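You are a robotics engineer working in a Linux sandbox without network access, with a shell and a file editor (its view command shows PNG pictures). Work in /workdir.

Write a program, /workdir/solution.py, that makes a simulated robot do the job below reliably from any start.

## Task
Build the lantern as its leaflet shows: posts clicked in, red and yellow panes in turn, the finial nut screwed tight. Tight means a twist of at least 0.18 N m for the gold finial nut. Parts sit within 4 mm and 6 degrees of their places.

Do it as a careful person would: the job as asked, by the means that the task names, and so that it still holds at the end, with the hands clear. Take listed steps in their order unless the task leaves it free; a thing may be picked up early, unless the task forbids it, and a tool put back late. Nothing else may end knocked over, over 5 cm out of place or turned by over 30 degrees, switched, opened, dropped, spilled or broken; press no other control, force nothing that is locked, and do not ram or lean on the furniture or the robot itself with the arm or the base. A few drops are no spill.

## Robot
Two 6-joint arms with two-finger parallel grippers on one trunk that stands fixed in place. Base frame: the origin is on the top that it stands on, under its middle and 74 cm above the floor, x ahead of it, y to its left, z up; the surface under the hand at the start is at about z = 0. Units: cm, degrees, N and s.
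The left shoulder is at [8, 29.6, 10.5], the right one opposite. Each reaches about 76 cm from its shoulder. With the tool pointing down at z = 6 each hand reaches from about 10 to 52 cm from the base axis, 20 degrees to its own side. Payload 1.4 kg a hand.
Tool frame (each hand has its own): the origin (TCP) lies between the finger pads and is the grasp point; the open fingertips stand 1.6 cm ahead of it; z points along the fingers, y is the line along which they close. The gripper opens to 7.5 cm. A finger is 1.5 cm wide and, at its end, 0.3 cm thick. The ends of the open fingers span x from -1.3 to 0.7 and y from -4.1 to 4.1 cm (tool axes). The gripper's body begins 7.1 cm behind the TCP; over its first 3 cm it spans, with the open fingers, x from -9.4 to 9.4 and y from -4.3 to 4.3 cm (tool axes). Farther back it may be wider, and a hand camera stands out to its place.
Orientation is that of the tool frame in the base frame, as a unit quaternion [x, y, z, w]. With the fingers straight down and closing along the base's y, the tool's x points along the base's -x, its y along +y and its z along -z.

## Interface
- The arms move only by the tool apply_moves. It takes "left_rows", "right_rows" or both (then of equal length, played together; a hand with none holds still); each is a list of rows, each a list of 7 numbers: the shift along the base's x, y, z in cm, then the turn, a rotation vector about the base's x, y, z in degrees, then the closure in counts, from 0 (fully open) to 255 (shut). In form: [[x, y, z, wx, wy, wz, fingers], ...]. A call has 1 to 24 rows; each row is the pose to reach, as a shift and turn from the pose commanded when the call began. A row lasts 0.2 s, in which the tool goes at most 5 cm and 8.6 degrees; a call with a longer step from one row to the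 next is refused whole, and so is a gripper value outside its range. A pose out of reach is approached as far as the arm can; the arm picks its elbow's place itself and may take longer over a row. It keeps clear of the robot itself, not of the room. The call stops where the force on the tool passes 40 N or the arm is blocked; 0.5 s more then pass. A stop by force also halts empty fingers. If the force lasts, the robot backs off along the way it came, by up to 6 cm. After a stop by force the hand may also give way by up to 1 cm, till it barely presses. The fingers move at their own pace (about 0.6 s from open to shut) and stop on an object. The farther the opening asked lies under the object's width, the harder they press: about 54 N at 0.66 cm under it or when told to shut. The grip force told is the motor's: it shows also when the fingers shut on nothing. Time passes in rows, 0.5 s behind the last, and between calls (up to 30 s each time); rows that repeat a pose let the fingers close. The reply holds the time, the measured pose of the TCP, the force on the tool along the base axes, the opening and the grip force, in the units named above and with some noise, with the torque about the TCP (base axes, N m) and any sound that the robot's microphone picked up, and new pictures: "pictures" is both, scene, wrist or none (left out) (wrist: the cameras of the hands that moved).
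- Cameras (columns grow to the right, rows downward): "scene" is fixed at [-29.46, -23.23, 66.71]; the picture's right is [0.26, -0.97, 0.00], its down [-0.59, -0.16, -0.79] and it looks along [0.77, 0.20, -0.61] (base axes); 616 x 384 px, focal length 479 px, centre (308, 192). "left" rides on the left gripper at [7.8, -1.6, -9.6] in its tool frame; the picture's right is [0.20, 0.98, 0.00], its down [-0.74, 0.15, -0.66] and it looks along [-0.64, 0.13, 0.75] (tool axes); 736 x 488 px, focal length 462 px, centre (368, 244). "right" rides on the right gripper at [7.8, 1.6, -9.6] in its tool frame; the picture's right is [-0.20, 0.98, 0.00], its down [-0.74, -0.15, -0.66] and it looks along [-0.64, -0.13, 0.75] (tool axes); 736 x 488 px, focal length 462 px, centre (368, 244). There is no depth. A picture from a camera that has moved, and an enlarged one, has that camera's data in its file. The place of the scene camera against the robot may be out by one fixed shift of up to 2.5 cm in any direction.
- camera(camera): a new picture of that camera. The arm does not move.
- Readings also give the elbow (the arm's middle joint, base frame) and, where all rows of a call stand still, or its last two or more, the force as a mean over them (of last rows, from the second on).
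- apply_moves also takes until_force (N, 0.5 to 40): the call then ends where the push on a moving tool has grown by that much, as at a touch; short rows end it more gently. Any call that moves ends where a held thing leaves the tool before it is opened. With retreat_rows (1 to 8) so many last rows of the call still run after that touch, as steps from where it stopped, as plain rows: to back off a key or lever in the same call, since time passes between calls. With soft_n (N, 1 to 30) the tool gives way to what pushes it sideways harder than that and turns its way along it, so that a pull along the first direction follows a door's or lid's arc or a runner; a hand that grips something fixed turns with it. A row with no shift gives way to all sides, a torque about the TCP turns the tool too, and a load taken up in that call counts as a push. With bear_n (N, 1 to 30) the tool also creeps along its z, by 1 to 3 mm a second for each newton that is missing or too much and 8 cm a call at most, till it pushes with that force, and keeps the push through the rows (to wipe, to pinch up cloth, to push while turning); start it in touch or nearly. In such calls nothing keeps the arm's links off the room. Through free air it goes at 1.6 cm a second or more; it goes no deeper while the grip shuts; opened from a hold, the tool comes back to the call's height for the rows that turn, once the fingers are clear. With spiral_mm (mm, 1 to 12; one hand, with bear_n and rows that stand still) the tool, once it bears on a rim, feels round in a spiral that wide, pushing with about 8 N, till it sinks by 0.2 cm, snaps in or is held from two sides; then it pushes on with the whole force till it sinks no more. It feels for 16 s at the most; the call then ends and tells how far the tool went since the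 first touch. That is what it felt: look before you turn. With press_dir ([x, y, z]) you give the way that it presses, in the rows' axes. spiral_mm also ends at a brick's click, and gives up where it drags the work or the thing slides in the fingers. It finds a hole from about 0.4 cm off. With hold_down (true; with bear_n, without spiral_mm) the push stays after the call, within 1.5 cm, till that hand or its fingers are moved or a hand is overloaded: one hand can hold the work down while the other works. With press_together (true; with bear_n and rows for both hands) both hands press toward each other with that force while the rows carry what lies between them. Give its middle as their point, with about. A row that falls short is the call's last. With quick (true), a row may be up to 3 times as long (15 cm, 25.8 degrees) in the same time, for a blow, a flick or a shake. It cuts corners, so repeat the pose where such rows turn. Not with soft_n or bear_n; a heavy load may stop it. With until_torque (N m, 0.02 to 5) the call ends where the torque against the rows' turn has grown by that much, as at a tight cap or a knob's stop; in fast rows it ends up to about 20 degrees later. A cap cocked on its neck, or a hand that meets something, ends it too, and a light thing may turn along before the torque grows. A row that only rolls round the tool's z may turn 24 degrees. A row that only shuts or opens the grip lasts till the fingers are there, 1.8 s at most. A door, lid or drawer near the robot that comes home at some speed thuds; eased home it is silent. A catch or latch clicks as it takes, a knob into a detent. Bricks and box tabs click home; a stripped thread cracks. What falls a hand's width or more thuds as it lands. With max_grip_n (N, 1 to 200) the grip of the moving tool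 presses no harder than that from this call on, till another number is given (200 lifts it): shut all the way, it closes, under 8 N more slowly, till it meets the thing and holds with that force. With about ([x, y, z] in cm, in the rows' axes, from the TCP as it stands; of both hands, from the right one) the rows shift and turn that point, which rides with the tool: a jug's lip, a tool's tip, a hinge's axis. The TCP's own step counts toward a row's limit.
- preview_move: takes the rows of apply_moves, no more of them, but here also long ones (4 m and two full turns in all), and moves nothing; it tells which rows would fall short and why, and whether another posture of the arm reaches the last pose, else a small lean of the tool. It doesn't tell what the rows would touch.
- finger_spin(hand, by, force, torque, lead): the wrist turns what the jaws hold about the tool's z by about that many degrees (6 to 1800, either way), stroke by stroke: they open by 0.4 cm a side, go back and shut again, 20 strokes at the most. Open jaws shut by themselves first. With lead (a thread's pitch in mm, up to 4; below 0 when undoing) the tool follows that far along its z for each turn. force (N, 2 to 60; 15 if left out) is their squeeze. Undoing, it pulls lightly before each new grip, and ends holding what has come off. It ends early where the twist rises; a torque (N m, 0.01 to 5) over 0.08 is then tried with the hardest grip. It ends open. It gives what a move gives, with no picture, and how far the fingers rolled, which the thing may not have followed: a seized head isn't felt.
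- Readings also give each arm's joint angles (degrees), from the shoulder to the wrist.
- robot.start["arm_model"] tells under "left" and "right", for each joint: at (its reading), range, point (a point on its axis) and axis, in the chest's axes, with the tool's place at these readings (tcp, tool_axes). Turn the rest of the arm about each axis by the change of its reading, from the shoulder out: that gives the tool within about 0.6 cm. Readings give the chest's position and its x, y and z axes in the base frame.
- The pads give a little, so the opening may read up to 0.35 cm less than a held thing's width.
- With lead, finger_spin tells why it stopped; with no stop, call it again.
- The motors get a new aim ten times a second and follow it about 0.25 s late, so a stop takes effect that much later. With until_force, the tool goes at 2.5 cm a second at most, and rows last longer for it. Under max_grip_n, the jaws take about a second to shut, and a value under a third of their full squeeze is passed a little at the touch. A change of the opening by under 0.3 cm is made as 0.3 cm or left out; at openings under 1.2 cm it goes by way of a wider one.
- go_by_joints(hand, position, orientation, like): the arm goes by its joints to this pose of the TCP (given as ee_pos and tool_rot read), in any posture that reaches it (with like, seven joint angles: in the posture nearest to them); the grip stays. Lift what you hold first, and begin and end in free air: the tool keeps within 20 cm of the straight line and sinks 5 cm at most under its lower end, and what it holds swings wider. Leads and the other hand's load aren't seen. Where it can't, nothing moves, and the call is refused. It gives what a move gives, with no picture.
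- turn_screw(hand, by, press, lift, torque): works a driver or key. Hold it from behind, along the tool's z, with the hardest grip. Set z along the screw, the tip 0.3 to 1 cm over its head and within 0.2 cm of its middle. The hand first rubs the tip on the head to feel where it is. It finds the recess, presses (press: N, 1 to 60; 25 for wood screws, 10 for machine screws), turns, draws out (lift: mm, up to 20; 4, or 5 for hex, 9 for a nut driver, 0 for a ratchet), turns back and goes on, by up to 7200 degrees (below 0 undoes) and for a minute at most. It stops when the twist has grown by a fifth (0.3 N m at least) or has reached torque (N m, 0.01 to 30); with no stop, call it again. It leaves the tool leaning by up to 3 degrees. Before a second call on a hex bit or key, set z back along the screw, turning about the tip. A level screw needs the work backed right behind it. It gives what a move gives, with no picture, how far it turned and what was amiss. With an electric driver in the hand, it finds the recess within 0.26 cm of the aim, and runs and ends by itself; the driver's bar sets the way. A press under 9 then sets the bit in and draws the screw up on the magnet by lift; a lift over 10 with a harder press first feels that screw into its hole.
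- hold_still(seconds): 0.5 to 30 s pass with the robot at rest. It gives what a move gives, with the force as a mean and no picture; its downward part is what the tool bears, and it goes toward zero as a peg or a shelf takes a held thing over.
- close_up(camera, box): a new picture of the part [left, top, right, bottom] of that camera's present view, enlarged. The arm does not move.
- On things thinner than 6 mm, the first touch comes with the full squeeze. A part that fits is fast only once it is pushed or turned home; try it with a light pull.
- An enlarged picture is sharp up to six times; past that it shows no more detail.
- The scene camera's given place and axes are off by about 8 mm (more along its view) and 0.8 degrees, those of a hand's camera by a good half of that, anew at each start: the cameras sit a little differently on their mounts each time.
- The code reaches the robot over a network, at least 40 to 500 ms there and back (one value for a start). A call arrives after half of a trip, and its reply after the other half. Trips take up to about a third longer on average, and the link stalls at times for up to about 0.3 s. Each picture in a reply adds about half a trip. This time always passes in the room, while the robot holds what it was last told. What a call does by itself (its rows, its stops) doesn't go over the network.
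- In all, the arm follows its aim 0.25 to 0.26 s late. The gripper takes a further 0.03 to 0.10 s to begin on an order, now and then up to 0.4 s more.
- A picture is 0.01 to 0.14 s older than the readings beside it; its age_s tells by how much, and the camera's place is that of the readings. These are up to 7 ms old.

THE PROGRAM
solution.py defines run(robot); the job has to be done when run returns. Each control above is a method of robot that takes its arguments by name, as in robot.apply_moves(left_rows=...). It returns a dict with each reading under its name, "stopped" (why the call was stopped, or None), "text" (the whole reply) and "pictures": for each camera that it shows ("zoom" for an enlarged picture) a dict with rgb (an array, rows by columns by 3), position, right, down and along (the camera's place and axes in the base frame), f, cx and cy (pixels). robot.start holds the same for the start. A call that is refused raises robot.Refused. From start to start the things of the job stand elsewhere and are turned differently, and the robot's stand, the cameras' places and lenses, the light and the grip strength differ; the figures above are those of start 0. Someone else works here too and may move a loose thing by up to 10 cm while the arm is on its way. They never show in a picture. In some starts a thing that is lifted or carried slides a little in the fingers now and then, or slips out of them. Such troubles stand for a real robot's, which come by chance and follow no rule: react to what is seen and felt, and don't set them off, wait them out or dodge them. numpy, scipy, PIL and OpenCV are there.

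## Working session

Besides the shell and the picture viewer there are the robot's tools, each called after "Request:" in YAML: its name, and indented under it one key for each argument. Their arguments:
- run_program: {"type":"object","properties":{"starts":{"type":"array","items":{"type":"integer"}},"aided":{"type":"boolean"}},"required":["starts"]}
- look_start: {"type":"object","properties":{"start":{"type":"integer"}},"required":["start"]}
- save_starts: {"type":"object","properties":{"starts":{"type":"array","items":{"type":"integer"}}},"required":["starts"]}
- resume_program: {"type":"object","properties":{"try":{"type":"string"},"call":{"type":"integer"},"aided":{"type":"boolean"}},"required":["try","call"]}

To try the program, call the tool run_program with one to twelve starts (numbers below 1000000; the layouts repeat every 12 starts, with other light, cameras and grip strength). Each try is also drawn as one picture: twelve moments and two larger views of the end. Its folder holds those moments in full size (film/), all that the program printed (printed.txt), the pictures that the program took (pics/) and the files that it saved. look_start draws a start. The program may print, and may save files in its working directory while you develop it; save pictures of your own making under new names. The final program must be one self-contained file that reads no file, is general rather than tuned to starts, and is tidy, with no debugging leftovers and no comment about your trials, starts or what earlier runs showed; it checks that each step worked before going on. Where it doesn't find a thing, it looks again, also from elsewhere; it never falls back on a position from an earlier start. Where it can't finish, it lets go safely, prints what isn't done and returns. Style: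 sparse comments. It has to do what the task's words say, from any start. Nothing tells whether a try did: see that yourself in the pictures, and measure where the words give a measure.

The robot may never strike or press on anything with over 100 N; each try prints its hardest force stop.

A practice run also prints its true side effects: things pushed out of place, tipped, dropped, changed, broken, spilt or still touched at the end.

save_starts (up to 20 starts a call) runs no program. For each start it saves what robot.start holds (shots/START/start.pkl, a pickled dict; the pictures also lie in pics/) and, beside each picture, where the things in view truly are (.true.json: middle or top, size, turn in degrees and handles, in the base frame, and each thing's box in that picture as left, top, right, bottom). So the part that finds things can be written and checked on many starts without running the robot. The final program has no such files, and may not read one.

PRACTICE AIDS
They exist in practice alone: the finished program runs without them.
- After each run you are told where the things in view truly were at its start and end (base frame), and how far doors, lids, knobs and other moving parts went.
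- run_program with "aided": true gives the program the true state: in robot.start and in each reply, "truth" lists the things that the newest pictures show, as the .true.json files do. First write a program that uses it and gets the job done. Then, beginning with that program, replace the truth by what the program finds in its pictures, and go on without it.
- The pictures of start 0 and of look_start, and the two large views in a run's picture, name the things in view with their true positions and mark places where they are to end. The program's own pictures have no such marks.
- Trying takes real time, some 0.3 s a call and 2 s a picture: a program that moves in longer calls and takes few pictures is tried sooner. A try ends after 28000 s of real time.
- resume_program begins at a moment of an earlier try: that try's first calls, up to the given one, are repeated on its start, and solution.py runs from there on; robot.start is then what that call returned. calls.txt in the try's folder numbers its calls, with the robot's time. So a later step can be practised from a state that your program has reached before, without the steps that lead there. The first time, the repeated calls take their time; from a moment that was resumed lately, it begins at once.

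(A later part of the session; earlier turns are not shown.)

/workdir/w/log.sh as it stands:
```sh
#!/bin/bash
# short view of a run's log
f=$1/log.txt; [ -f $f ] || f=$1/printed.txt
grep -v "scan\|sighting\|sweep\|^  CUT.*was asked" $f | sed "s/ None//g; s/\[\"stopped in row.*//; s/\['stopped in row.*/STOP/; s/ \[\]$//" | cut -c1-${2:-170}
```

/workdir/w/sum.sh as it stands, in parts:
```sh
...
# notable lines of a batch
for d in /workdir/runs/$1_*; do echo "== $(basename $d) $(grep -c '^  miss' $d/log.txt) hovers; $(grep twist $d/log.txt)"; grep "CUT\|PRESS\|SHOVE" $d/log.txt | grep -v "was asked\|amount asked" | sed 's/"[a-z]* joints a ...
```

```bash
cd /workdir; w/log.sh runs/044_start324 330 | grep -B7 "Setback: the red slipped" | sed 's/"[a-z]* joints allow[^"]*", //; s/ cam .* F / F /' | cut -c1-230; sed -n 90,140p w/aid.py | cut -c1-260; cat w/t65.py | cut -c1-200 | head -20
```

```text
  confirm red [ 0.92 77.43] 0.2 1.5
CHECKPOINT 345 t=475
RED DETOUR [54.4 11.6  0.5] 5.2 left lean 55.0 55.0
  [351] fix pane rack: 1.00:12 all 1.00:254 palm(4.6,0.8) pane rack(0.4,0.4)
  [354] fix pane rack: 1.00:26 all 0.99:397 palm(1.3,0.1) pane rack(0.5,0.1)
  [356] closed left lag [2.9 0.4 1.7] F [0.5 0.7 1.8] tq [ 0.01  0.08 -0.01] w 0.32
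  CUT left 359 q [-28.  17.  99.  13.  26. -19.] tcp [52.98 11.52 12.74] F [-0.3  0.   0. ] ['stopped in row 3 (left hand): the held thing left the tool; the commanded pose is now the measured one']
Setback: the red slipped out of the fingers
    shots,job.survey.shots=job.survey.shots,[];r=TAP[0]
    for a in job.room.arms: a.reply=None
    open(f's{r.n:04d}.pkl','wb').write(dumps(job));job.survey.shots=shots;print(f'CHECKPOINT {r.n} t={r.last["time"]:.0f}')
    STOP[0]-=1
    if STOP[0]<0: raise Done()
STOP=[999]
def on_cut(a):
    print('  CUT',a.name,a.robot.n,'q',deg(a.q).round(),'tcp',a.hand.place,'cam',a.camera.place,'elbow',a.reply[a.name+'_elbow'],'F',a.force,[l[:200] for l in a.reply['text'].split('\n') if not l.startswith(('left_','right_','chest','time','stops so'))])
def keep_survey(sv):
    if not TAP: return
    shots,sv.shots=sv.shots,[]
    for a in sv.room.arms: a.reply=None
    open(f'v{TAP[0].n:04d}.pkl','wb').write(dumps((sv,[(s.key,s.arm,s.q,s.camera.T,s.other_q) for s in shots])));sv.shots=shots
_si=Shot.__init__
def _shot_init(s,p,arm): _si(s,p,arm);s.other_q=arm.room.other(arm).q
Shot.__init__=_shot_init
def tell_plan(job,seat):
    p=job.plan;print(seat.kind.upper(),'' if p.seat is seat else 'DETOUR',p.seat.node.place.round(1),round(p.score,1),p.arm.name,'lean',angle(p.pick[:3,2],-UP).round(),angle(p.place[:3,2],-UP).round())
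np.set_printoptions(suppress=True,precision=2,linewidth=200,legacy='1.25')
def keep_heap(sv,kind,place):
    if not TAP or 'offline' in vars(TAP[0]): return
    shots,sv.shots=sv.shots,[]
    for a in sv.room.arms: a.reply=None
    open(f'h{TAP[0].n:04d}.pkl','wb').write(dumps((sv,kind,place,[(s.key,s.arm,s.q,s.camera.T,s.other_q) for s in shots],dict(SEEN))));sv.shots=shots
SEEN={}
def found_of(sv,thing):
    if not sv.begun: return
    ok=thing in sv.room.things;print('FOUND' if ok else 'SEATED' if thing not in sv.room.lost else 'NOTFOUND',thing.kind,apply(thing.T,[0,0,4.5*(thing.kind in('post','red','yellow'))]).round(1),'tilt',round(angle(thing.axis,UP)),'head',round(heading(thing.axis
def _note(t):
    for x in t or []:
        if x['name'] in KINDS and KINDS[x['name']]!='base' and x['tilt']>4: SEEN[KINDS[x['name']]]=(x['centre'],x['yaw'],x['tilt'])
# loads a saved heap search
exec(open('w/lib.py').read())
def loadheap(run,n):
    sv,kind,place,S,seen=loads(open(f'{run}/h{n:04d}.pkl','rb').read(),None)
    P=sorted((f for f in glob.glob(run+'/pics/*.png') if '/000_' not in f),key=lambda f:int(f.split('/')[-1].split('_')[0]))
    for (pos,f,i),arm,q,T,oq in S:
        p=loadpng(P[i-1]);assert norm(p['position']-pos)<.05
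        arm.put(q);arm.room.other(arm).put(oq);s=Shot(p,arm);s.camera.T=T;sv.shots.append(s)
    return sv,kind,place,seen
def crops(sv,place,things=(),h=70,n=6,z=3):
    ims=[]
    for s in sorted(sv.shots,key=lambda s:norm(s.camera.place-place)):
        uv,C=s.project([place])
        if s.shows(uv,C)[0] and len(ims)<n:
            im=cv2.resize(s.rgb.astype(np.uint8),None,fx=z,fy=z,interpolation=cv2.INTER_CUBIC)
            if things:
                for u in Outline(s,list(things),sv.room.things+[t for t in things if t not in sv.room.things]).uv: cv2.circle(im,tuple((u*z+1).round().astype(int)),1,(0,255,0),-1)
            H=h*z;im=np.pad(im,((H,H),(H,H),(0,0)));u=(uv[0]*z).astype(int)+H;ims.append(im[u[1]-H:u[1]+H,u[0]-H:u[0]+H])
    while len(ims)%3: ims.append(0*ims[0])
    Image.fromarray(np.vstack([np.hstack(ims[k:k+3]) for k in range(0,len(ims),3)])).save('/tmp/m.png')
```

```bash
cd /workdir && wc src/*.py && cat src/f_survey.py
```

```text
   142    680   4553 src/a_kin.py
    88    717   5303 src/b_shapes.py
   308   1840  14695 src/c_vision.py
   450   2976  23673 src/d_arm.py
   168   1148   8889 src/e_find.py
   260   2077  15735 src/e_plan.py
   274   1710  14192 src/f_survey.py
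   556   3298  28725 src/g_job.py
    11     43    352 src/h_run.py
  2257  14489 116117 total


PRINT = {"red": ("red", 7.05), "yellow": ("gold", 7.75)}
WORKTOP = np.array([p for p in spots(np.arange(2, 64, 4), np.arange(-46, 43, 4), 2) if p[0] > 16 or abs(p[1]) < 20])


class Survey:
    """Finds the things on the table with the hands' cameras, from high above them."""

    def __init__(self, room):
        self.room, self.shots, self.shown = room, [], {}
        self.calibrated = self.begun = False

    def lookouts(self, arm):
        """Poses and postures with the hand clear above everything."""
        q = rad(arm.random.uniform((-100, -45, 55, 45, -50, -110), (100, 30, 140, 83, 50, 110), (14000, 6)))
        T = arm.true(q)[0]
        q = q[(T[:, 2, 3] > 16.5) & (T[:, 2, 3] < 32) & (T[:, 2, 2] < -0.6) & (T[:, 0, 3] > 0)]
        q = q[(arm.lowest(q) > 15.5) & (arm.clearance(q) > 1.6)]
        return arm.true(q)[0], q

    def shoot(self, arm, T, score):
        arm.travel_to_one(T[np.argsort(-score)])
        self.shots.append(Shot(arm.robot.camera(camera=arm.name)["pictures"][arm.name], arm))
        return self.shots[-1]

    def sweep(self):
        """New shots that cover the worktop, each time from other places, and most of all where something was lost."""
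        self.shots, need = [], np.where(WORKTOP[:, 1] < 27, 1., 0)
        if self.begun and self.room.lost:
            need += cdist(WORKTOP, [t.place for t in self.room.lost]).min(1) < 30
        for arm in self.room.arms:
            def covered(T):
                sight = (T @ arm.camera.T)[..., None, :3, 3] - WORKTOP
                return arm.sees(T, WORKTOP) * ramp(norm(sight, axis=-1), 75, 35) * ramp(unit(sight)[..., 2], 0.25, 0.7)

            T, _ = self.lookouts(arm)
            side = ramp((WORKTOP[:, 1] + 8) * np.sign(arm.root[1]), -30, 5) + 0.2
            for _ in range(4 if len(T) else 0):
                self.shoot(arm, T, covered(T) @ (need * side))
                need *= 1 - 0.8 * covered(arm.hand.T)
            arm.park()
        print("  sweep", len(T), np.percentile(need, (50, 80, 95)).round(2))  #D

    def close_in(self, place):
        """More shots of one place, from new sides."""
        for arm in self.room.arms:
            T, q = arm.viewpoints(place, (22, 40), n=6000)
            T = T[arm.lowest(q) > 15.5]
            for _ in range(2 if len(T) else 0):
                been = unit([s.camera.place - place for s in self.shots if s.shows(*s.project([place]))[0]] or [UP])
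                self.shoot(arm, T, -(unit((T @ arm.camera.T)[:, :3, 3] - place) @ been.T).max(1))
            arm.park()

    def stock(self, rack):
        """The parts that stand in a rack; of the panes, the three least red ones are yellow."""
        seats, redness = rack_seats(rack), []
        for seat in seats:
            face = apply(seat.node.world(), spots(np.linspace(-2, 2, 5), [0], (6, 7, 8, 8.7)))
            red, gold = (sum(shot.colours(name, face)[0].sum() for shot in self.shots) for name in ("red", "gold"))
            redness.append((red + 1) / (red + gold + 2))
        return [Node("yellow" if seat.kind == "red" and share < np.median(redness) else seat.kind, seat.node.T, rack)
                for seat, share in zip(seats, redness)]

    def match(self, thing, parts, on_table=True):
        """Fits a thing and the parts on it to the nearest shots; tells how well these show it, from 0 to 1."""
        middle, slack = apply(thing.T, [(0, 0, 1.5)]), 1 if self.calibrated else 7
        shots = [s for s in self.shots if s.shows(*s.project(middle))[0]]
        shots = sorted(shots, key=lambda s: norm(s.camera.place - middle))[:5]
        self.shown = {}
        if not shots:
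            return np.nan
        targets = [thing, *parts]
        free = {s.camera: (s.camera.T.copy(), spread(0.15 * slack, 0.35 * slack)) for s in shots}
        free.update({part: (part.T, spread(0.1, 1)) for part in parts})
        free[thing] = resting(thing, 1.5, 15) if on_table else (thing.T, spread(1, 15))
        fit = Fit([(s, targets) for s in shots], free, targets + [t for t in self.room.things if t not in targets])
        if not self.calibrated or BULK[thing.kind][0][0] > 5:
            fit.rough(2 if self.calibrated else 4)
        share, length = fit.refine((1.2, 0.8, 0.5, 0.25)).support()
        for node in free.keys() - {thing}:
            node.T = free[node][0]
        self.shown = {t: fit.support([t])[0] for t in targets if fit.support([t])[1] > 25}
        return share * length / (length + 8)

    def reversed(self, thing):
        """Whether a fallen pane has its print where its plain foot should be."""
        if thing.kind not in PRINT:
            return False
        colour, z = PRINT[thing.kind]
        patch = spots(np.linspace(-0.4, 0.4, 5), [0], np.linspace(-0.3, 0.3, 5))
        foot, top = (np.sum([shot.colours(colour, apply(thing.T, patch + h * UP)) for shot in self.shots], (0, 2)) for h in (9.1 - z, z))
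        print("  print", foot, top)  #D
        return foot[0] * top[1] < top[0] * foot[1]

    def search_seats(self, part):
        """Looks for a lost part in the empty seats."""
        room = self.room
        for seat in room.seats:
            if seat.takes(part) and seat.holder in room.things:
                twin, before = Node(part.kind, seat.node.T, seat.holder), seat.holder.T
                self.match(seat.holder, [t for t in room.things if t.parent is seat.holder] + [twin])
                seat.holder.T = before
                print("  seat", part.kind, seat.node.place, self.shown.get(twin))  #D
                if self.shown.get(twin, 0) > 0.65:
                    room.lost.remove(part)
                    room.things.append(twin)
                    seat.part, seat.loose = twin, seat.holder.kind == "base" and part.kind in ("post", "nut")
                    return True
        return False

    def guesses(self, kind, pattern, place, again):
        """Poses of a stencil that match, and whether they are on the table.

        A part may have fallen onto something: near the place where it was lost, or else onto one big thing after the other.
        """
        room = self.room
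        allowed = np.min([norm(GROUND[..., :2] - arm.root[:2], axis=2) for arm in room.arms], 0) < 62
        for other in room.things + room.fixed:
            if other.parent is None:
                allowed &= gap_to(other, GROUND + (0, 0, 0.5)) > 0
        yield from ((T, True) for T in scan(self.shots, pattern, allowed))
        if self.begun and kind in LYING:
            big = sorted((t.place for t in room.of("base", "roof", "post rack", "pane rack")), key=lambda p: norm(p - place))
            place = [place, *big][again % (len(big) + 1)]
            self.close_in(place * (1, 1, 0) + 3 * UP)
            keep_heap(self, kind, place)  #D
            yield from ((T, False) for T in scan_heap(self.shots, pattern, place, room.things, room.left.random))

    def doubles(self, thing):
        """Whether a part would lie where another one of its shape is known to be."""
        others = [t for t in self.room.things if BULK[t.kind] == BULK[thing.kind]]
        return any(np.mean(gap_to(t, apply(thing.T, CARGO[thing.kind][:, :3])) < 0.4) > 0.3 for t in others)

    def search(self, thing, again):
        """Looks for a lost thing in the present shots; the more often it has looked, the less will do."""
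        room, old = self.room, thing.T
        parts = [t for t in room.lost if t.parent is thing]
        fresh = "rack" in thing.kind and not self.begun
        pattern = PATTERNS["roofed" if any(t.kind == "roof" for t in parts) else thing.kind]
        best = (0.55 + self.begun * max(0.15 - 0.05 * again, 0), None, None)
        for T, on_table in self.guesses(thing.kind, pattern, old[:3, 3], again):
            tried = []  #D
            for P in pattern.poses if self.begun or thing.kind == "nut" else pattern.poses[:1]:
                thing.T = T @ P
                load = self.stock(thing) if fresh else parts
                support = self.match(thing, load, on_table) - apart(thing.T, old)[1] / 6000 - 0.1 * self.reversed(thing)
                tried.append(support)  #D
                if support - 0.05 * (not on_table) > best[0] and not self.doubles(thing):
                    best = (support, thing.T, load)
            print("  scan" if on_table else "  heap", thing.kind, T[:3, 3], np.sort(tried)[::-1][:3].round(2))  #D
            if best[0] > 0.75:
                break
        _, T, load = best
        thing.T = old if T is None else T
        if T is None:
            return False
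        room.lost = [t for t in room.lost if t is not thing and t not in load]
        room.things += [thing, *load]
        if fresh:
            for seat, part in zip(rack_seats(thing), load):
                seat.part = part
                room.seats.append(seat)
        if self.calibrated:
            room.widen([thing])
        return True

    def find(self):
        """Searches for all that is lost, and looks again from elsewhere while something still is."""
        room = self.room
        for again in range(5):
            if again and room.lost:
                self.sweep()
            for thing in sorted((t for t in room.lost if t.parent is None), key=lambda t: -BULK[t.kind][0][1]):
                if not self.search_seats(thing):
                    self.search(thing, again)
                found_of(self, thing)  #D
        if self.calibrated:
            self.shots = []
        if any(t.kind == "base" for t in room.lost):
            raise Trouble("the base is nowhere to be seen")

    def review(self):
        """Checks that everything is where it was, and finds what is not."""
        room = self.room
        fast = [s.part for s in room.seats if s.holder.kind == "base" and s.kind in ("ring", "post") and not s.loose]
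        self.sweep()
        for thing in [t for t in room.things if t.parent is None]:
            family, old = room.family(thing), thing.T
            support = self.match(thing, [t for t in family if t is not thing])
            print("  review", thing.kind, round(support, 2), np.round(apart(old, thing.T), 1), np.round(list(self.shown.values()), 1))  #D
            if support < 0.65 and self.shown.get(thing, 0) < 0.8:
                thing.T = old
                room.things = [t for t in room.things if t not in family]
                room.lost += family
            else:
                for part in [part for part, share in self.shown.items() if share < 0.35 and part not in (thing, *fast)]:
                    room.lose(part)
        self.find()

    def fit_mounts(self):
        """Finds how each camera sits on its hand, from the outline of the open fingers."""
        for arm in self.room.arms:
            view = View(arm.robot.start["pictures"][arm.name], arm.camera)
            fit = Fit([(view, arm.fingers)], {arm.camera: (arm.mount, spread(0.45, 0.45))}, [arm.hand, *arm.fingers])
            fit.rough(1.4).refine((0.6, 0.4, 0.2, 0.1))
            print("mount", arm.name, np.round(fit.support(), 2))  #D

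    def sightings(self, arm, base):
        """Postures of the arm, each with the hand's pose against the base as its camera saw it."""
        been, seen = [arm.q], []
        T, q = arm.viewpoints(base.place + (0, 0, 3), (22, 36), n=6000)
        T, q = (x[arm.lowest(q) > 15.5] for x in (T, q))
        while len(seen) < 4 and len(been) - len(seen) < 3:
            shot = self.shoot(arm, T, norm(q[:, None] - np.array(been), axis=2).min(1))
            been.append(arm.q)
            fit = Fit([(shot, [base])], {shot.camera: (shot.camera.T.copy(), spread(1, 3))}, [base])
            share, length = fit.rough(4).refine((1.2, 0.8, 0.5, 0.25, 0.15)).support()
            print("  sighting", arm.name, round(share, 2), round(length))  #D
            if share > 0.7 and length > 150:
                seen.append((arm, arm.q, inv(base.T) @ shot.camera.T @ inv(arm.camera.T)))
        arm.park()
        return seen

    def calibrate(self, base):
        """Finds the joints' zero errors from sightings of the base; tells whether these agreed."""
        arms = self.room.arms
        seen = [s for arm in arms for s in self.sightings(arm, base)]
        if len(seen) < 8:
            return False

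        def misses(x):
            T, out = pose((x[0], x[1], 0), rz(x[2])), [x[3:] / np.tile(np.repeat([rad(1.5), 0.1, rad(0.4)], (6, 3, 3)), 2)]
            for arm, q, relative in seen:
                y = x[3:].reshape(2, 12)[arms.index(arm)]
                model = forward(arm.root, q + y[:6])[0] @ pose(y[6:9], expm(y[9:]))
                out.append(twist_of(inv(model) @ T @ relative) / np.repeat([0.1, rad(0.2)], 3))
            return np.concatenate(out)

        found = least_squares(misses, np.r_[base.place[:2], heading(base.T[:3, 0]), np.zeros(24)], x_scale="jac")
        print("calib", np.round(np.sqrt(np.mean(found.fun[24:] ** 2)), 2), (found.x[:2] - base.place[:2]).round(2))  #D
        if np.sqrt(np.mean(found.fun[24:] ** 2)) > 2:
            return False
        base.T = pose((*found.x[:2], 0), rz(found.x[2]))
        for arm, y in zip(arms, found.x[3:].reshape(2, 12)):
            arm.zero, arm.tool = y[:6], pose(y[6:9], expm(y[9:]))
            arm.put(arm.q)
        for shot in self.shots:
            shot.camera.T = shot.arm.true(shot.q)[0] @ shot.arm.camera.T
        return True

    def begin(self):
        """Gets to know the arms and the kit, and gives the base."""
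        room, base = self.room, Node("base", np.eye(4))
        self.fit_mounts()
        for arm in room.arms:
            arm.rise()
        for _ in range(4):
            room.things, room.lost = [], [base]
            self.sweep()
            self.find()
            if self.calibrate(base):
                break
        else:
            raise Trouble("the sightings of the base do not agree")
        self.calibrated = True
        room.lost = [Node(kind, np.eye(4)) for kind in ("pane rack", "post rack", "roof", "ring", "nut")]
        keep_survey(self)  #D
        self.find()
        if room.lost:
            raise Trouble(f"the {room.lost[0].kind} is nowhere to be seen")
        room.widen([base])
        room.floor, self.begun = 0, True
        return base
```

```bash
cd /workdir && cat src/e_find.py
```

```text
# --------------------------------------------------------------- searching

TABLE_TONE = np.array([3.03, 0.16, 0.2])
CELL = 0.5
GROUND = np.stack(np.meshgrid(np.arange(-8, 74, CELL), np.arange(-58, 46, CELL), [0.], indexing="ij"), -1)[:, :, 0]
HEAP = np.stack(np.meshgrid(*[np.arange(-17, 17, CELL)] * 2, np.arange(-0.25, 13, CELL), indexing="ij"), -1)
KIN = {"wood": ("wood", "post", "hole"), "white": ("white", "grey", "cream"),
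       **dict.fromkeys(("red", "gold", "pane"), ("red", "yellow", "gold"))}
LYING = {"nut": pose((-1.75, 0, 1.36), ry(99)), "ring": pose((-2.2, 0, 2.08), ry(90)), "post": pose((-4.5, 0, 0.675), ry(90)),
         **dict.fromkeys(("red", "yellow"), pose((-4.55, 0, 0.2), ry(90) @ rz(90)))}


def ramp(v, a, b):
    return np.clip((v - a) / (b - a), 0, 1)


class Shot(View):
    """A picture kept for searching, with the arms masked out and its pixels sorted by colour."""

    def __init__(self, picture, arm):
        self.arm, self.q = arm, arm.q
        super().__init__(picture, Node(None, arm.camera.world()))
        for other in arm.room.arms:
            P, r = other.balls(other.q[None])
            uv, C = self.project(P[0])
            for at, depth, radius in zip(uv, C[:, 2], r + (0.25 if other is arm else 1.5)):
                if depth > radius + 1 and np.abs(at).max() < 5000:
                    cv2.circle(self.open, tuple(at.astype(int).tolist()), int(self.f * radius / depth), 0, -1)
        table, some = TABLE_TONE, tone(self.rgb[::4, ::4][self.open[::4, ::4] > 0])
        for wide in (2, 1.5, 1):
            near = (np.abs(some - table) < wide * np.array([0.15, 0.05, 0.05])).all(1)
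            table = np.median(some[near], 0) if near.sum() > 400 else table
        b, r, y = np.moveaxis(tone(self.rgb) - table.astype(np.float32), -1, 0)
        gold = ramp(y, 0.17, 0.33) * ramp(r - y, 0.5, 0.25)
        red = ramp(r, 0.42, 0.62) * (1 - gold)
        wood = ramp(r, 0.06, 0.15) * ramp(r, 0.75, 0.55) * ramp(b, -0.12, -0.25) * ramp(y, 0.25, 0.1)
        white = ramp(b - 1.5 * y - r, 0.14, 0.3) * ramp(b, -0.2, -0.05)
        self.colour = {name: np.round(255 * share).astype(np.uint8)
                       for name, share in dict(gold=gold, red=red, pane=gold + red, wood=wood, white=white).items()}

    def colours(self, name, X):
        """How much the points have this colour, and whether they are in the picture."""
        uv, C = self.project(X)
        shown = self.shows(uv, C)
        return sample(self.colour[name], uv) / 255 * shown, shown


def spots(xs, ys, zs):
    return np.array([(x, y, z) for x in xs for y in ys for z in np.atleast_1d(zs)], float)


def border(x, y, z):
    return np.r_[spots(np.linspace(-x, x, 5), (-y, y), z), spots((-x, x), np.linspace(-y, y, 5), z)]


def hexagon(r, z):
    corners = lathe([(z, r)], 6)
    return np.concatenate([corners + s * (np.roll(corners, 1, 0) - corners) for s in (0, 1 / 3, 2 / 3)])


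def roof_stencil(z):
    return [("red", np.r_[lathe([(z + 1.5, 7.8)], 6) @ rz(6).T, lathe([(z + 1.5, 7.8)], 6) @ rz(-6).T,
                          lathe([(z + 1.5, 6.5), (z + 1.5, 4)], 6) @ rz(30).T], True),
            ("gold", lathe([(z + 3.6, 1.2)], 6), True), ("red", hexagon(10.6, z + 1.5), False)]


def lying_pane(colour):
    return Pattern([(colour, spots((-3.8, -1.5, 1.5, 3.8), (-1.9, 1.9), 0.4), True), (colour, border(5.5, 3.5, 0.4), False)],
                   range(0, 180, 8), [T @ LYING["red"] for T in TWOFOLD])


# A stencil lists points that have, or have not, a colour. It is tried at each heading; a match stands for one of the poses.
Pattern = namedtuple("Pattern", "stencil headings poses")
AS_IS, TWOFOLD, SIXFOLD, TWELVEFOLD = (list(pose(R=rz(np.arange(n) * 360 / n))) for n in (1, 2, 6, 12))
PATTERNS = {
    "base": Pattern([("wood", np.r_[hexagon(8, DECK), hexagon(4.5, DECK)], True), ("wood", hexagon(11.3, 1.3), False)],
                    range(0, 60, 6), SIXFOLD),
    "roofed": Pattern(roof_stencil(ROOF_SEAT), range(0, 60, 6), SIXFOLD),
    "roof": Pattern(roof_stencil(0), range(0, 60, 6), AS_IS),
    "post rack": Pattern([("white", border(5.2, 8.7, 2), True), ("white", border(7.3, 10.8, 2), False),
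                          ("wood", spots((-3.5, 3.5), (-7, 0, 7), (4, 7)), True)], range(0, 180, 5), TWOFOLD),
    "pane rack": Pattern([("white", border(7.3, 8.8, 2), True), ("white", border(9.3, 10.8, 2), False),
                          ("pane", spots((-6, -2.6, 2.6, 6), (-7.5, 0, 7.5), (4, 8)), True)], range(0, 180, 5), TWOFOLD),
    "ring": Pattern([("white", lathe([(4.4, 1.25)], 8), True), ("white", lathe([(4.4, 3.2), (0, 3.6)], 12), False)],
                    [0], [*AS_IS, pose((0, 0, 4.4), ry(180)), *TWELVEFOLD @ LYING["ring"]]),
    "nut": Pattern([("gold", lathe([(1.5, 0.6)], 6), True), ("pane", lathe([(1.5, 3), (1.5, 4)], 12), False),
                    ("white", lathe([(0, 3)], 12), False)], [0], [*AS_IS, *TWELVEFOLD @ LYING["nut"]]),
    "post": Pattern([("wood", spots(np.linspace(-3.8, 3.8, 7), [0], 0.7), True), ("wood", border(5.6, 1.8, 0.7), False)],
                    range(0, 180, 6), [T @ LYING["post"] for T in TWOFOLD]),
    "red": lying_pane("red"), "yellow": lying_pane("gold")}


def agreement(pattern, mean):
    """How well a stencil matches, given a function that tells the mean share of a colour at some of its points."""
    return np.prod([0.03 + mean(colour, P) if wanted else (1 - mean(colour, P)) ** 2 for colour, P, wanted in pattern.stencil], 0)


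def scan(shots, pattern, allowed, n=5):
    """The poses of the best few matches of a stencil on the table."""
    layers, best, yaw = {}, np.zeros(GROUND.shape[:2]), np.zeros(GROUND.shape[:2])
    for colour, z in {(colour, z) for colour, P, _ in pattern.stencil for z in P[:, 2]}:
        value, shown = np.sum([shot.colours(colour, GROUND + (0, 0, z)) for shot in shots], 0)
        layers[colour, z] = np.pad(cv2.GaussianBlur((value / (shown + 0.2)).astype(np.float32), (0, 0), 0.7), 40)
    w, h = best.shape
    for a in pattern.headings:
        def mean(colour, P):
            cells = np.round(P @ rz(a).T / CELL).astype(int) + 40
            return sum(layers[colour, z][i:i + w, j:j + h] for (i, j, _), z in zip(cells, P[:, 2])) / len(P)

        score = agreement(pattern, mean)
        yaw[score > best] = a
        best = np.maximum(best, score)
    best, found = best * allowed, []
    least = 0.25 * best.max()
    while len(found) < n and best.max() > least:
        at = np.unravel_index(np.argmax(best), best.shape)
        found.append(pose(GROUND[at], rz(yaw[at])))
        best[norm(GROUND - GROUND[at], axis=2) < 3] = 0
    return found


def unexplained(shots, colour, X, things):
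    """How much the points in space have this colour, in the shots where no known thing hides them or has it too."""
    total, kin = np.zeros((2, *X.shape[:-1])), [MATERIAL[name] for name in KIN[colour]]
    for shot in shots:
        sight = (X - shot.camera.place).reshape(-1, 3)
        far, material, _ = cast(shot.camera.place, unit(sight), things)
        total += np.array(shot.colours(colour, X)) * ((far > norm(sight, axis=1)) & ~np.isin(material, kin)).reshape(X.shape[:-1])
    return total[0] / (total[1] + 0.5) * (X[..., 2] > 0)


def scan_heap(shots, pattern, near, things, random, n=5):
    """Like scan, for a part that lies on something or leans against it near a place."""
    X = HEAP + near * (1, 1, 0)
    volumes = {colour: unexplained(shots, colour, X, things) for colour, _, _ in pattern.stencil}

    def rate(T):
        def mean(colour, P):
            return map_coordinates(volumes[colour], np.moveaxis((apply(T, P) - X[0, 0, 0]) / CELL, -1, 0), order=1).mean(-1)

        return agreement(pattern, mean)

    def moved(T, cm, tries):
        twist = random.normal(0, cm / 4 * (len(pattern.headings) > 1), (len(T) * tries, 3))
        return T[:, None] @ pose(random.normal(0, cm, (len(T), tries, 3)), expm(twist).reshape(-1, tries, 3, 3))

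    colour, P, _ = pattern.stencil[0]
    weight = volumes[colour].ravel() ** 4 + 1e-9
    seeds = X.reshape(-1, 3)[random.choice(len(weight), 20000, p=weight / weight.sum())]
    R = expm(random.normal(0, 3 * (len(pattern.headings) > 1), seeds.shape))
    T = pose(seeds - R @ P.mean(0), R)
    T = T[np.argsort(-rate(T))[:150]]
    for cm in np.geomspace(0.8, 0.15, 14):
        T = np.concatenate([T[:, None], moved(T, cm, 25)], 1)
        T = T[np.arange(len(T)), rate(T).argmax(1)]
    T, found = T[np.argsort(-rate(T))], []
    while len(found) < n and len(T):
        found.append(T[0])
        T = T[cdist(apply(T, P).reshape(-1, 3), apply(T[0], P)).min(1).reshape(len(T), -1).max(1) > 1.3]
    return found


def resting(node, cm, degrees):
    """The expected pose of a thing that can shift and turn on the table."""
    A = np.kron(np.eye(2), node.T[:3, :3])
    return node.T.copy(), A.T @ spread([cm, cm, 0.03], [0.1, 0.1, degrees]) @ A
```

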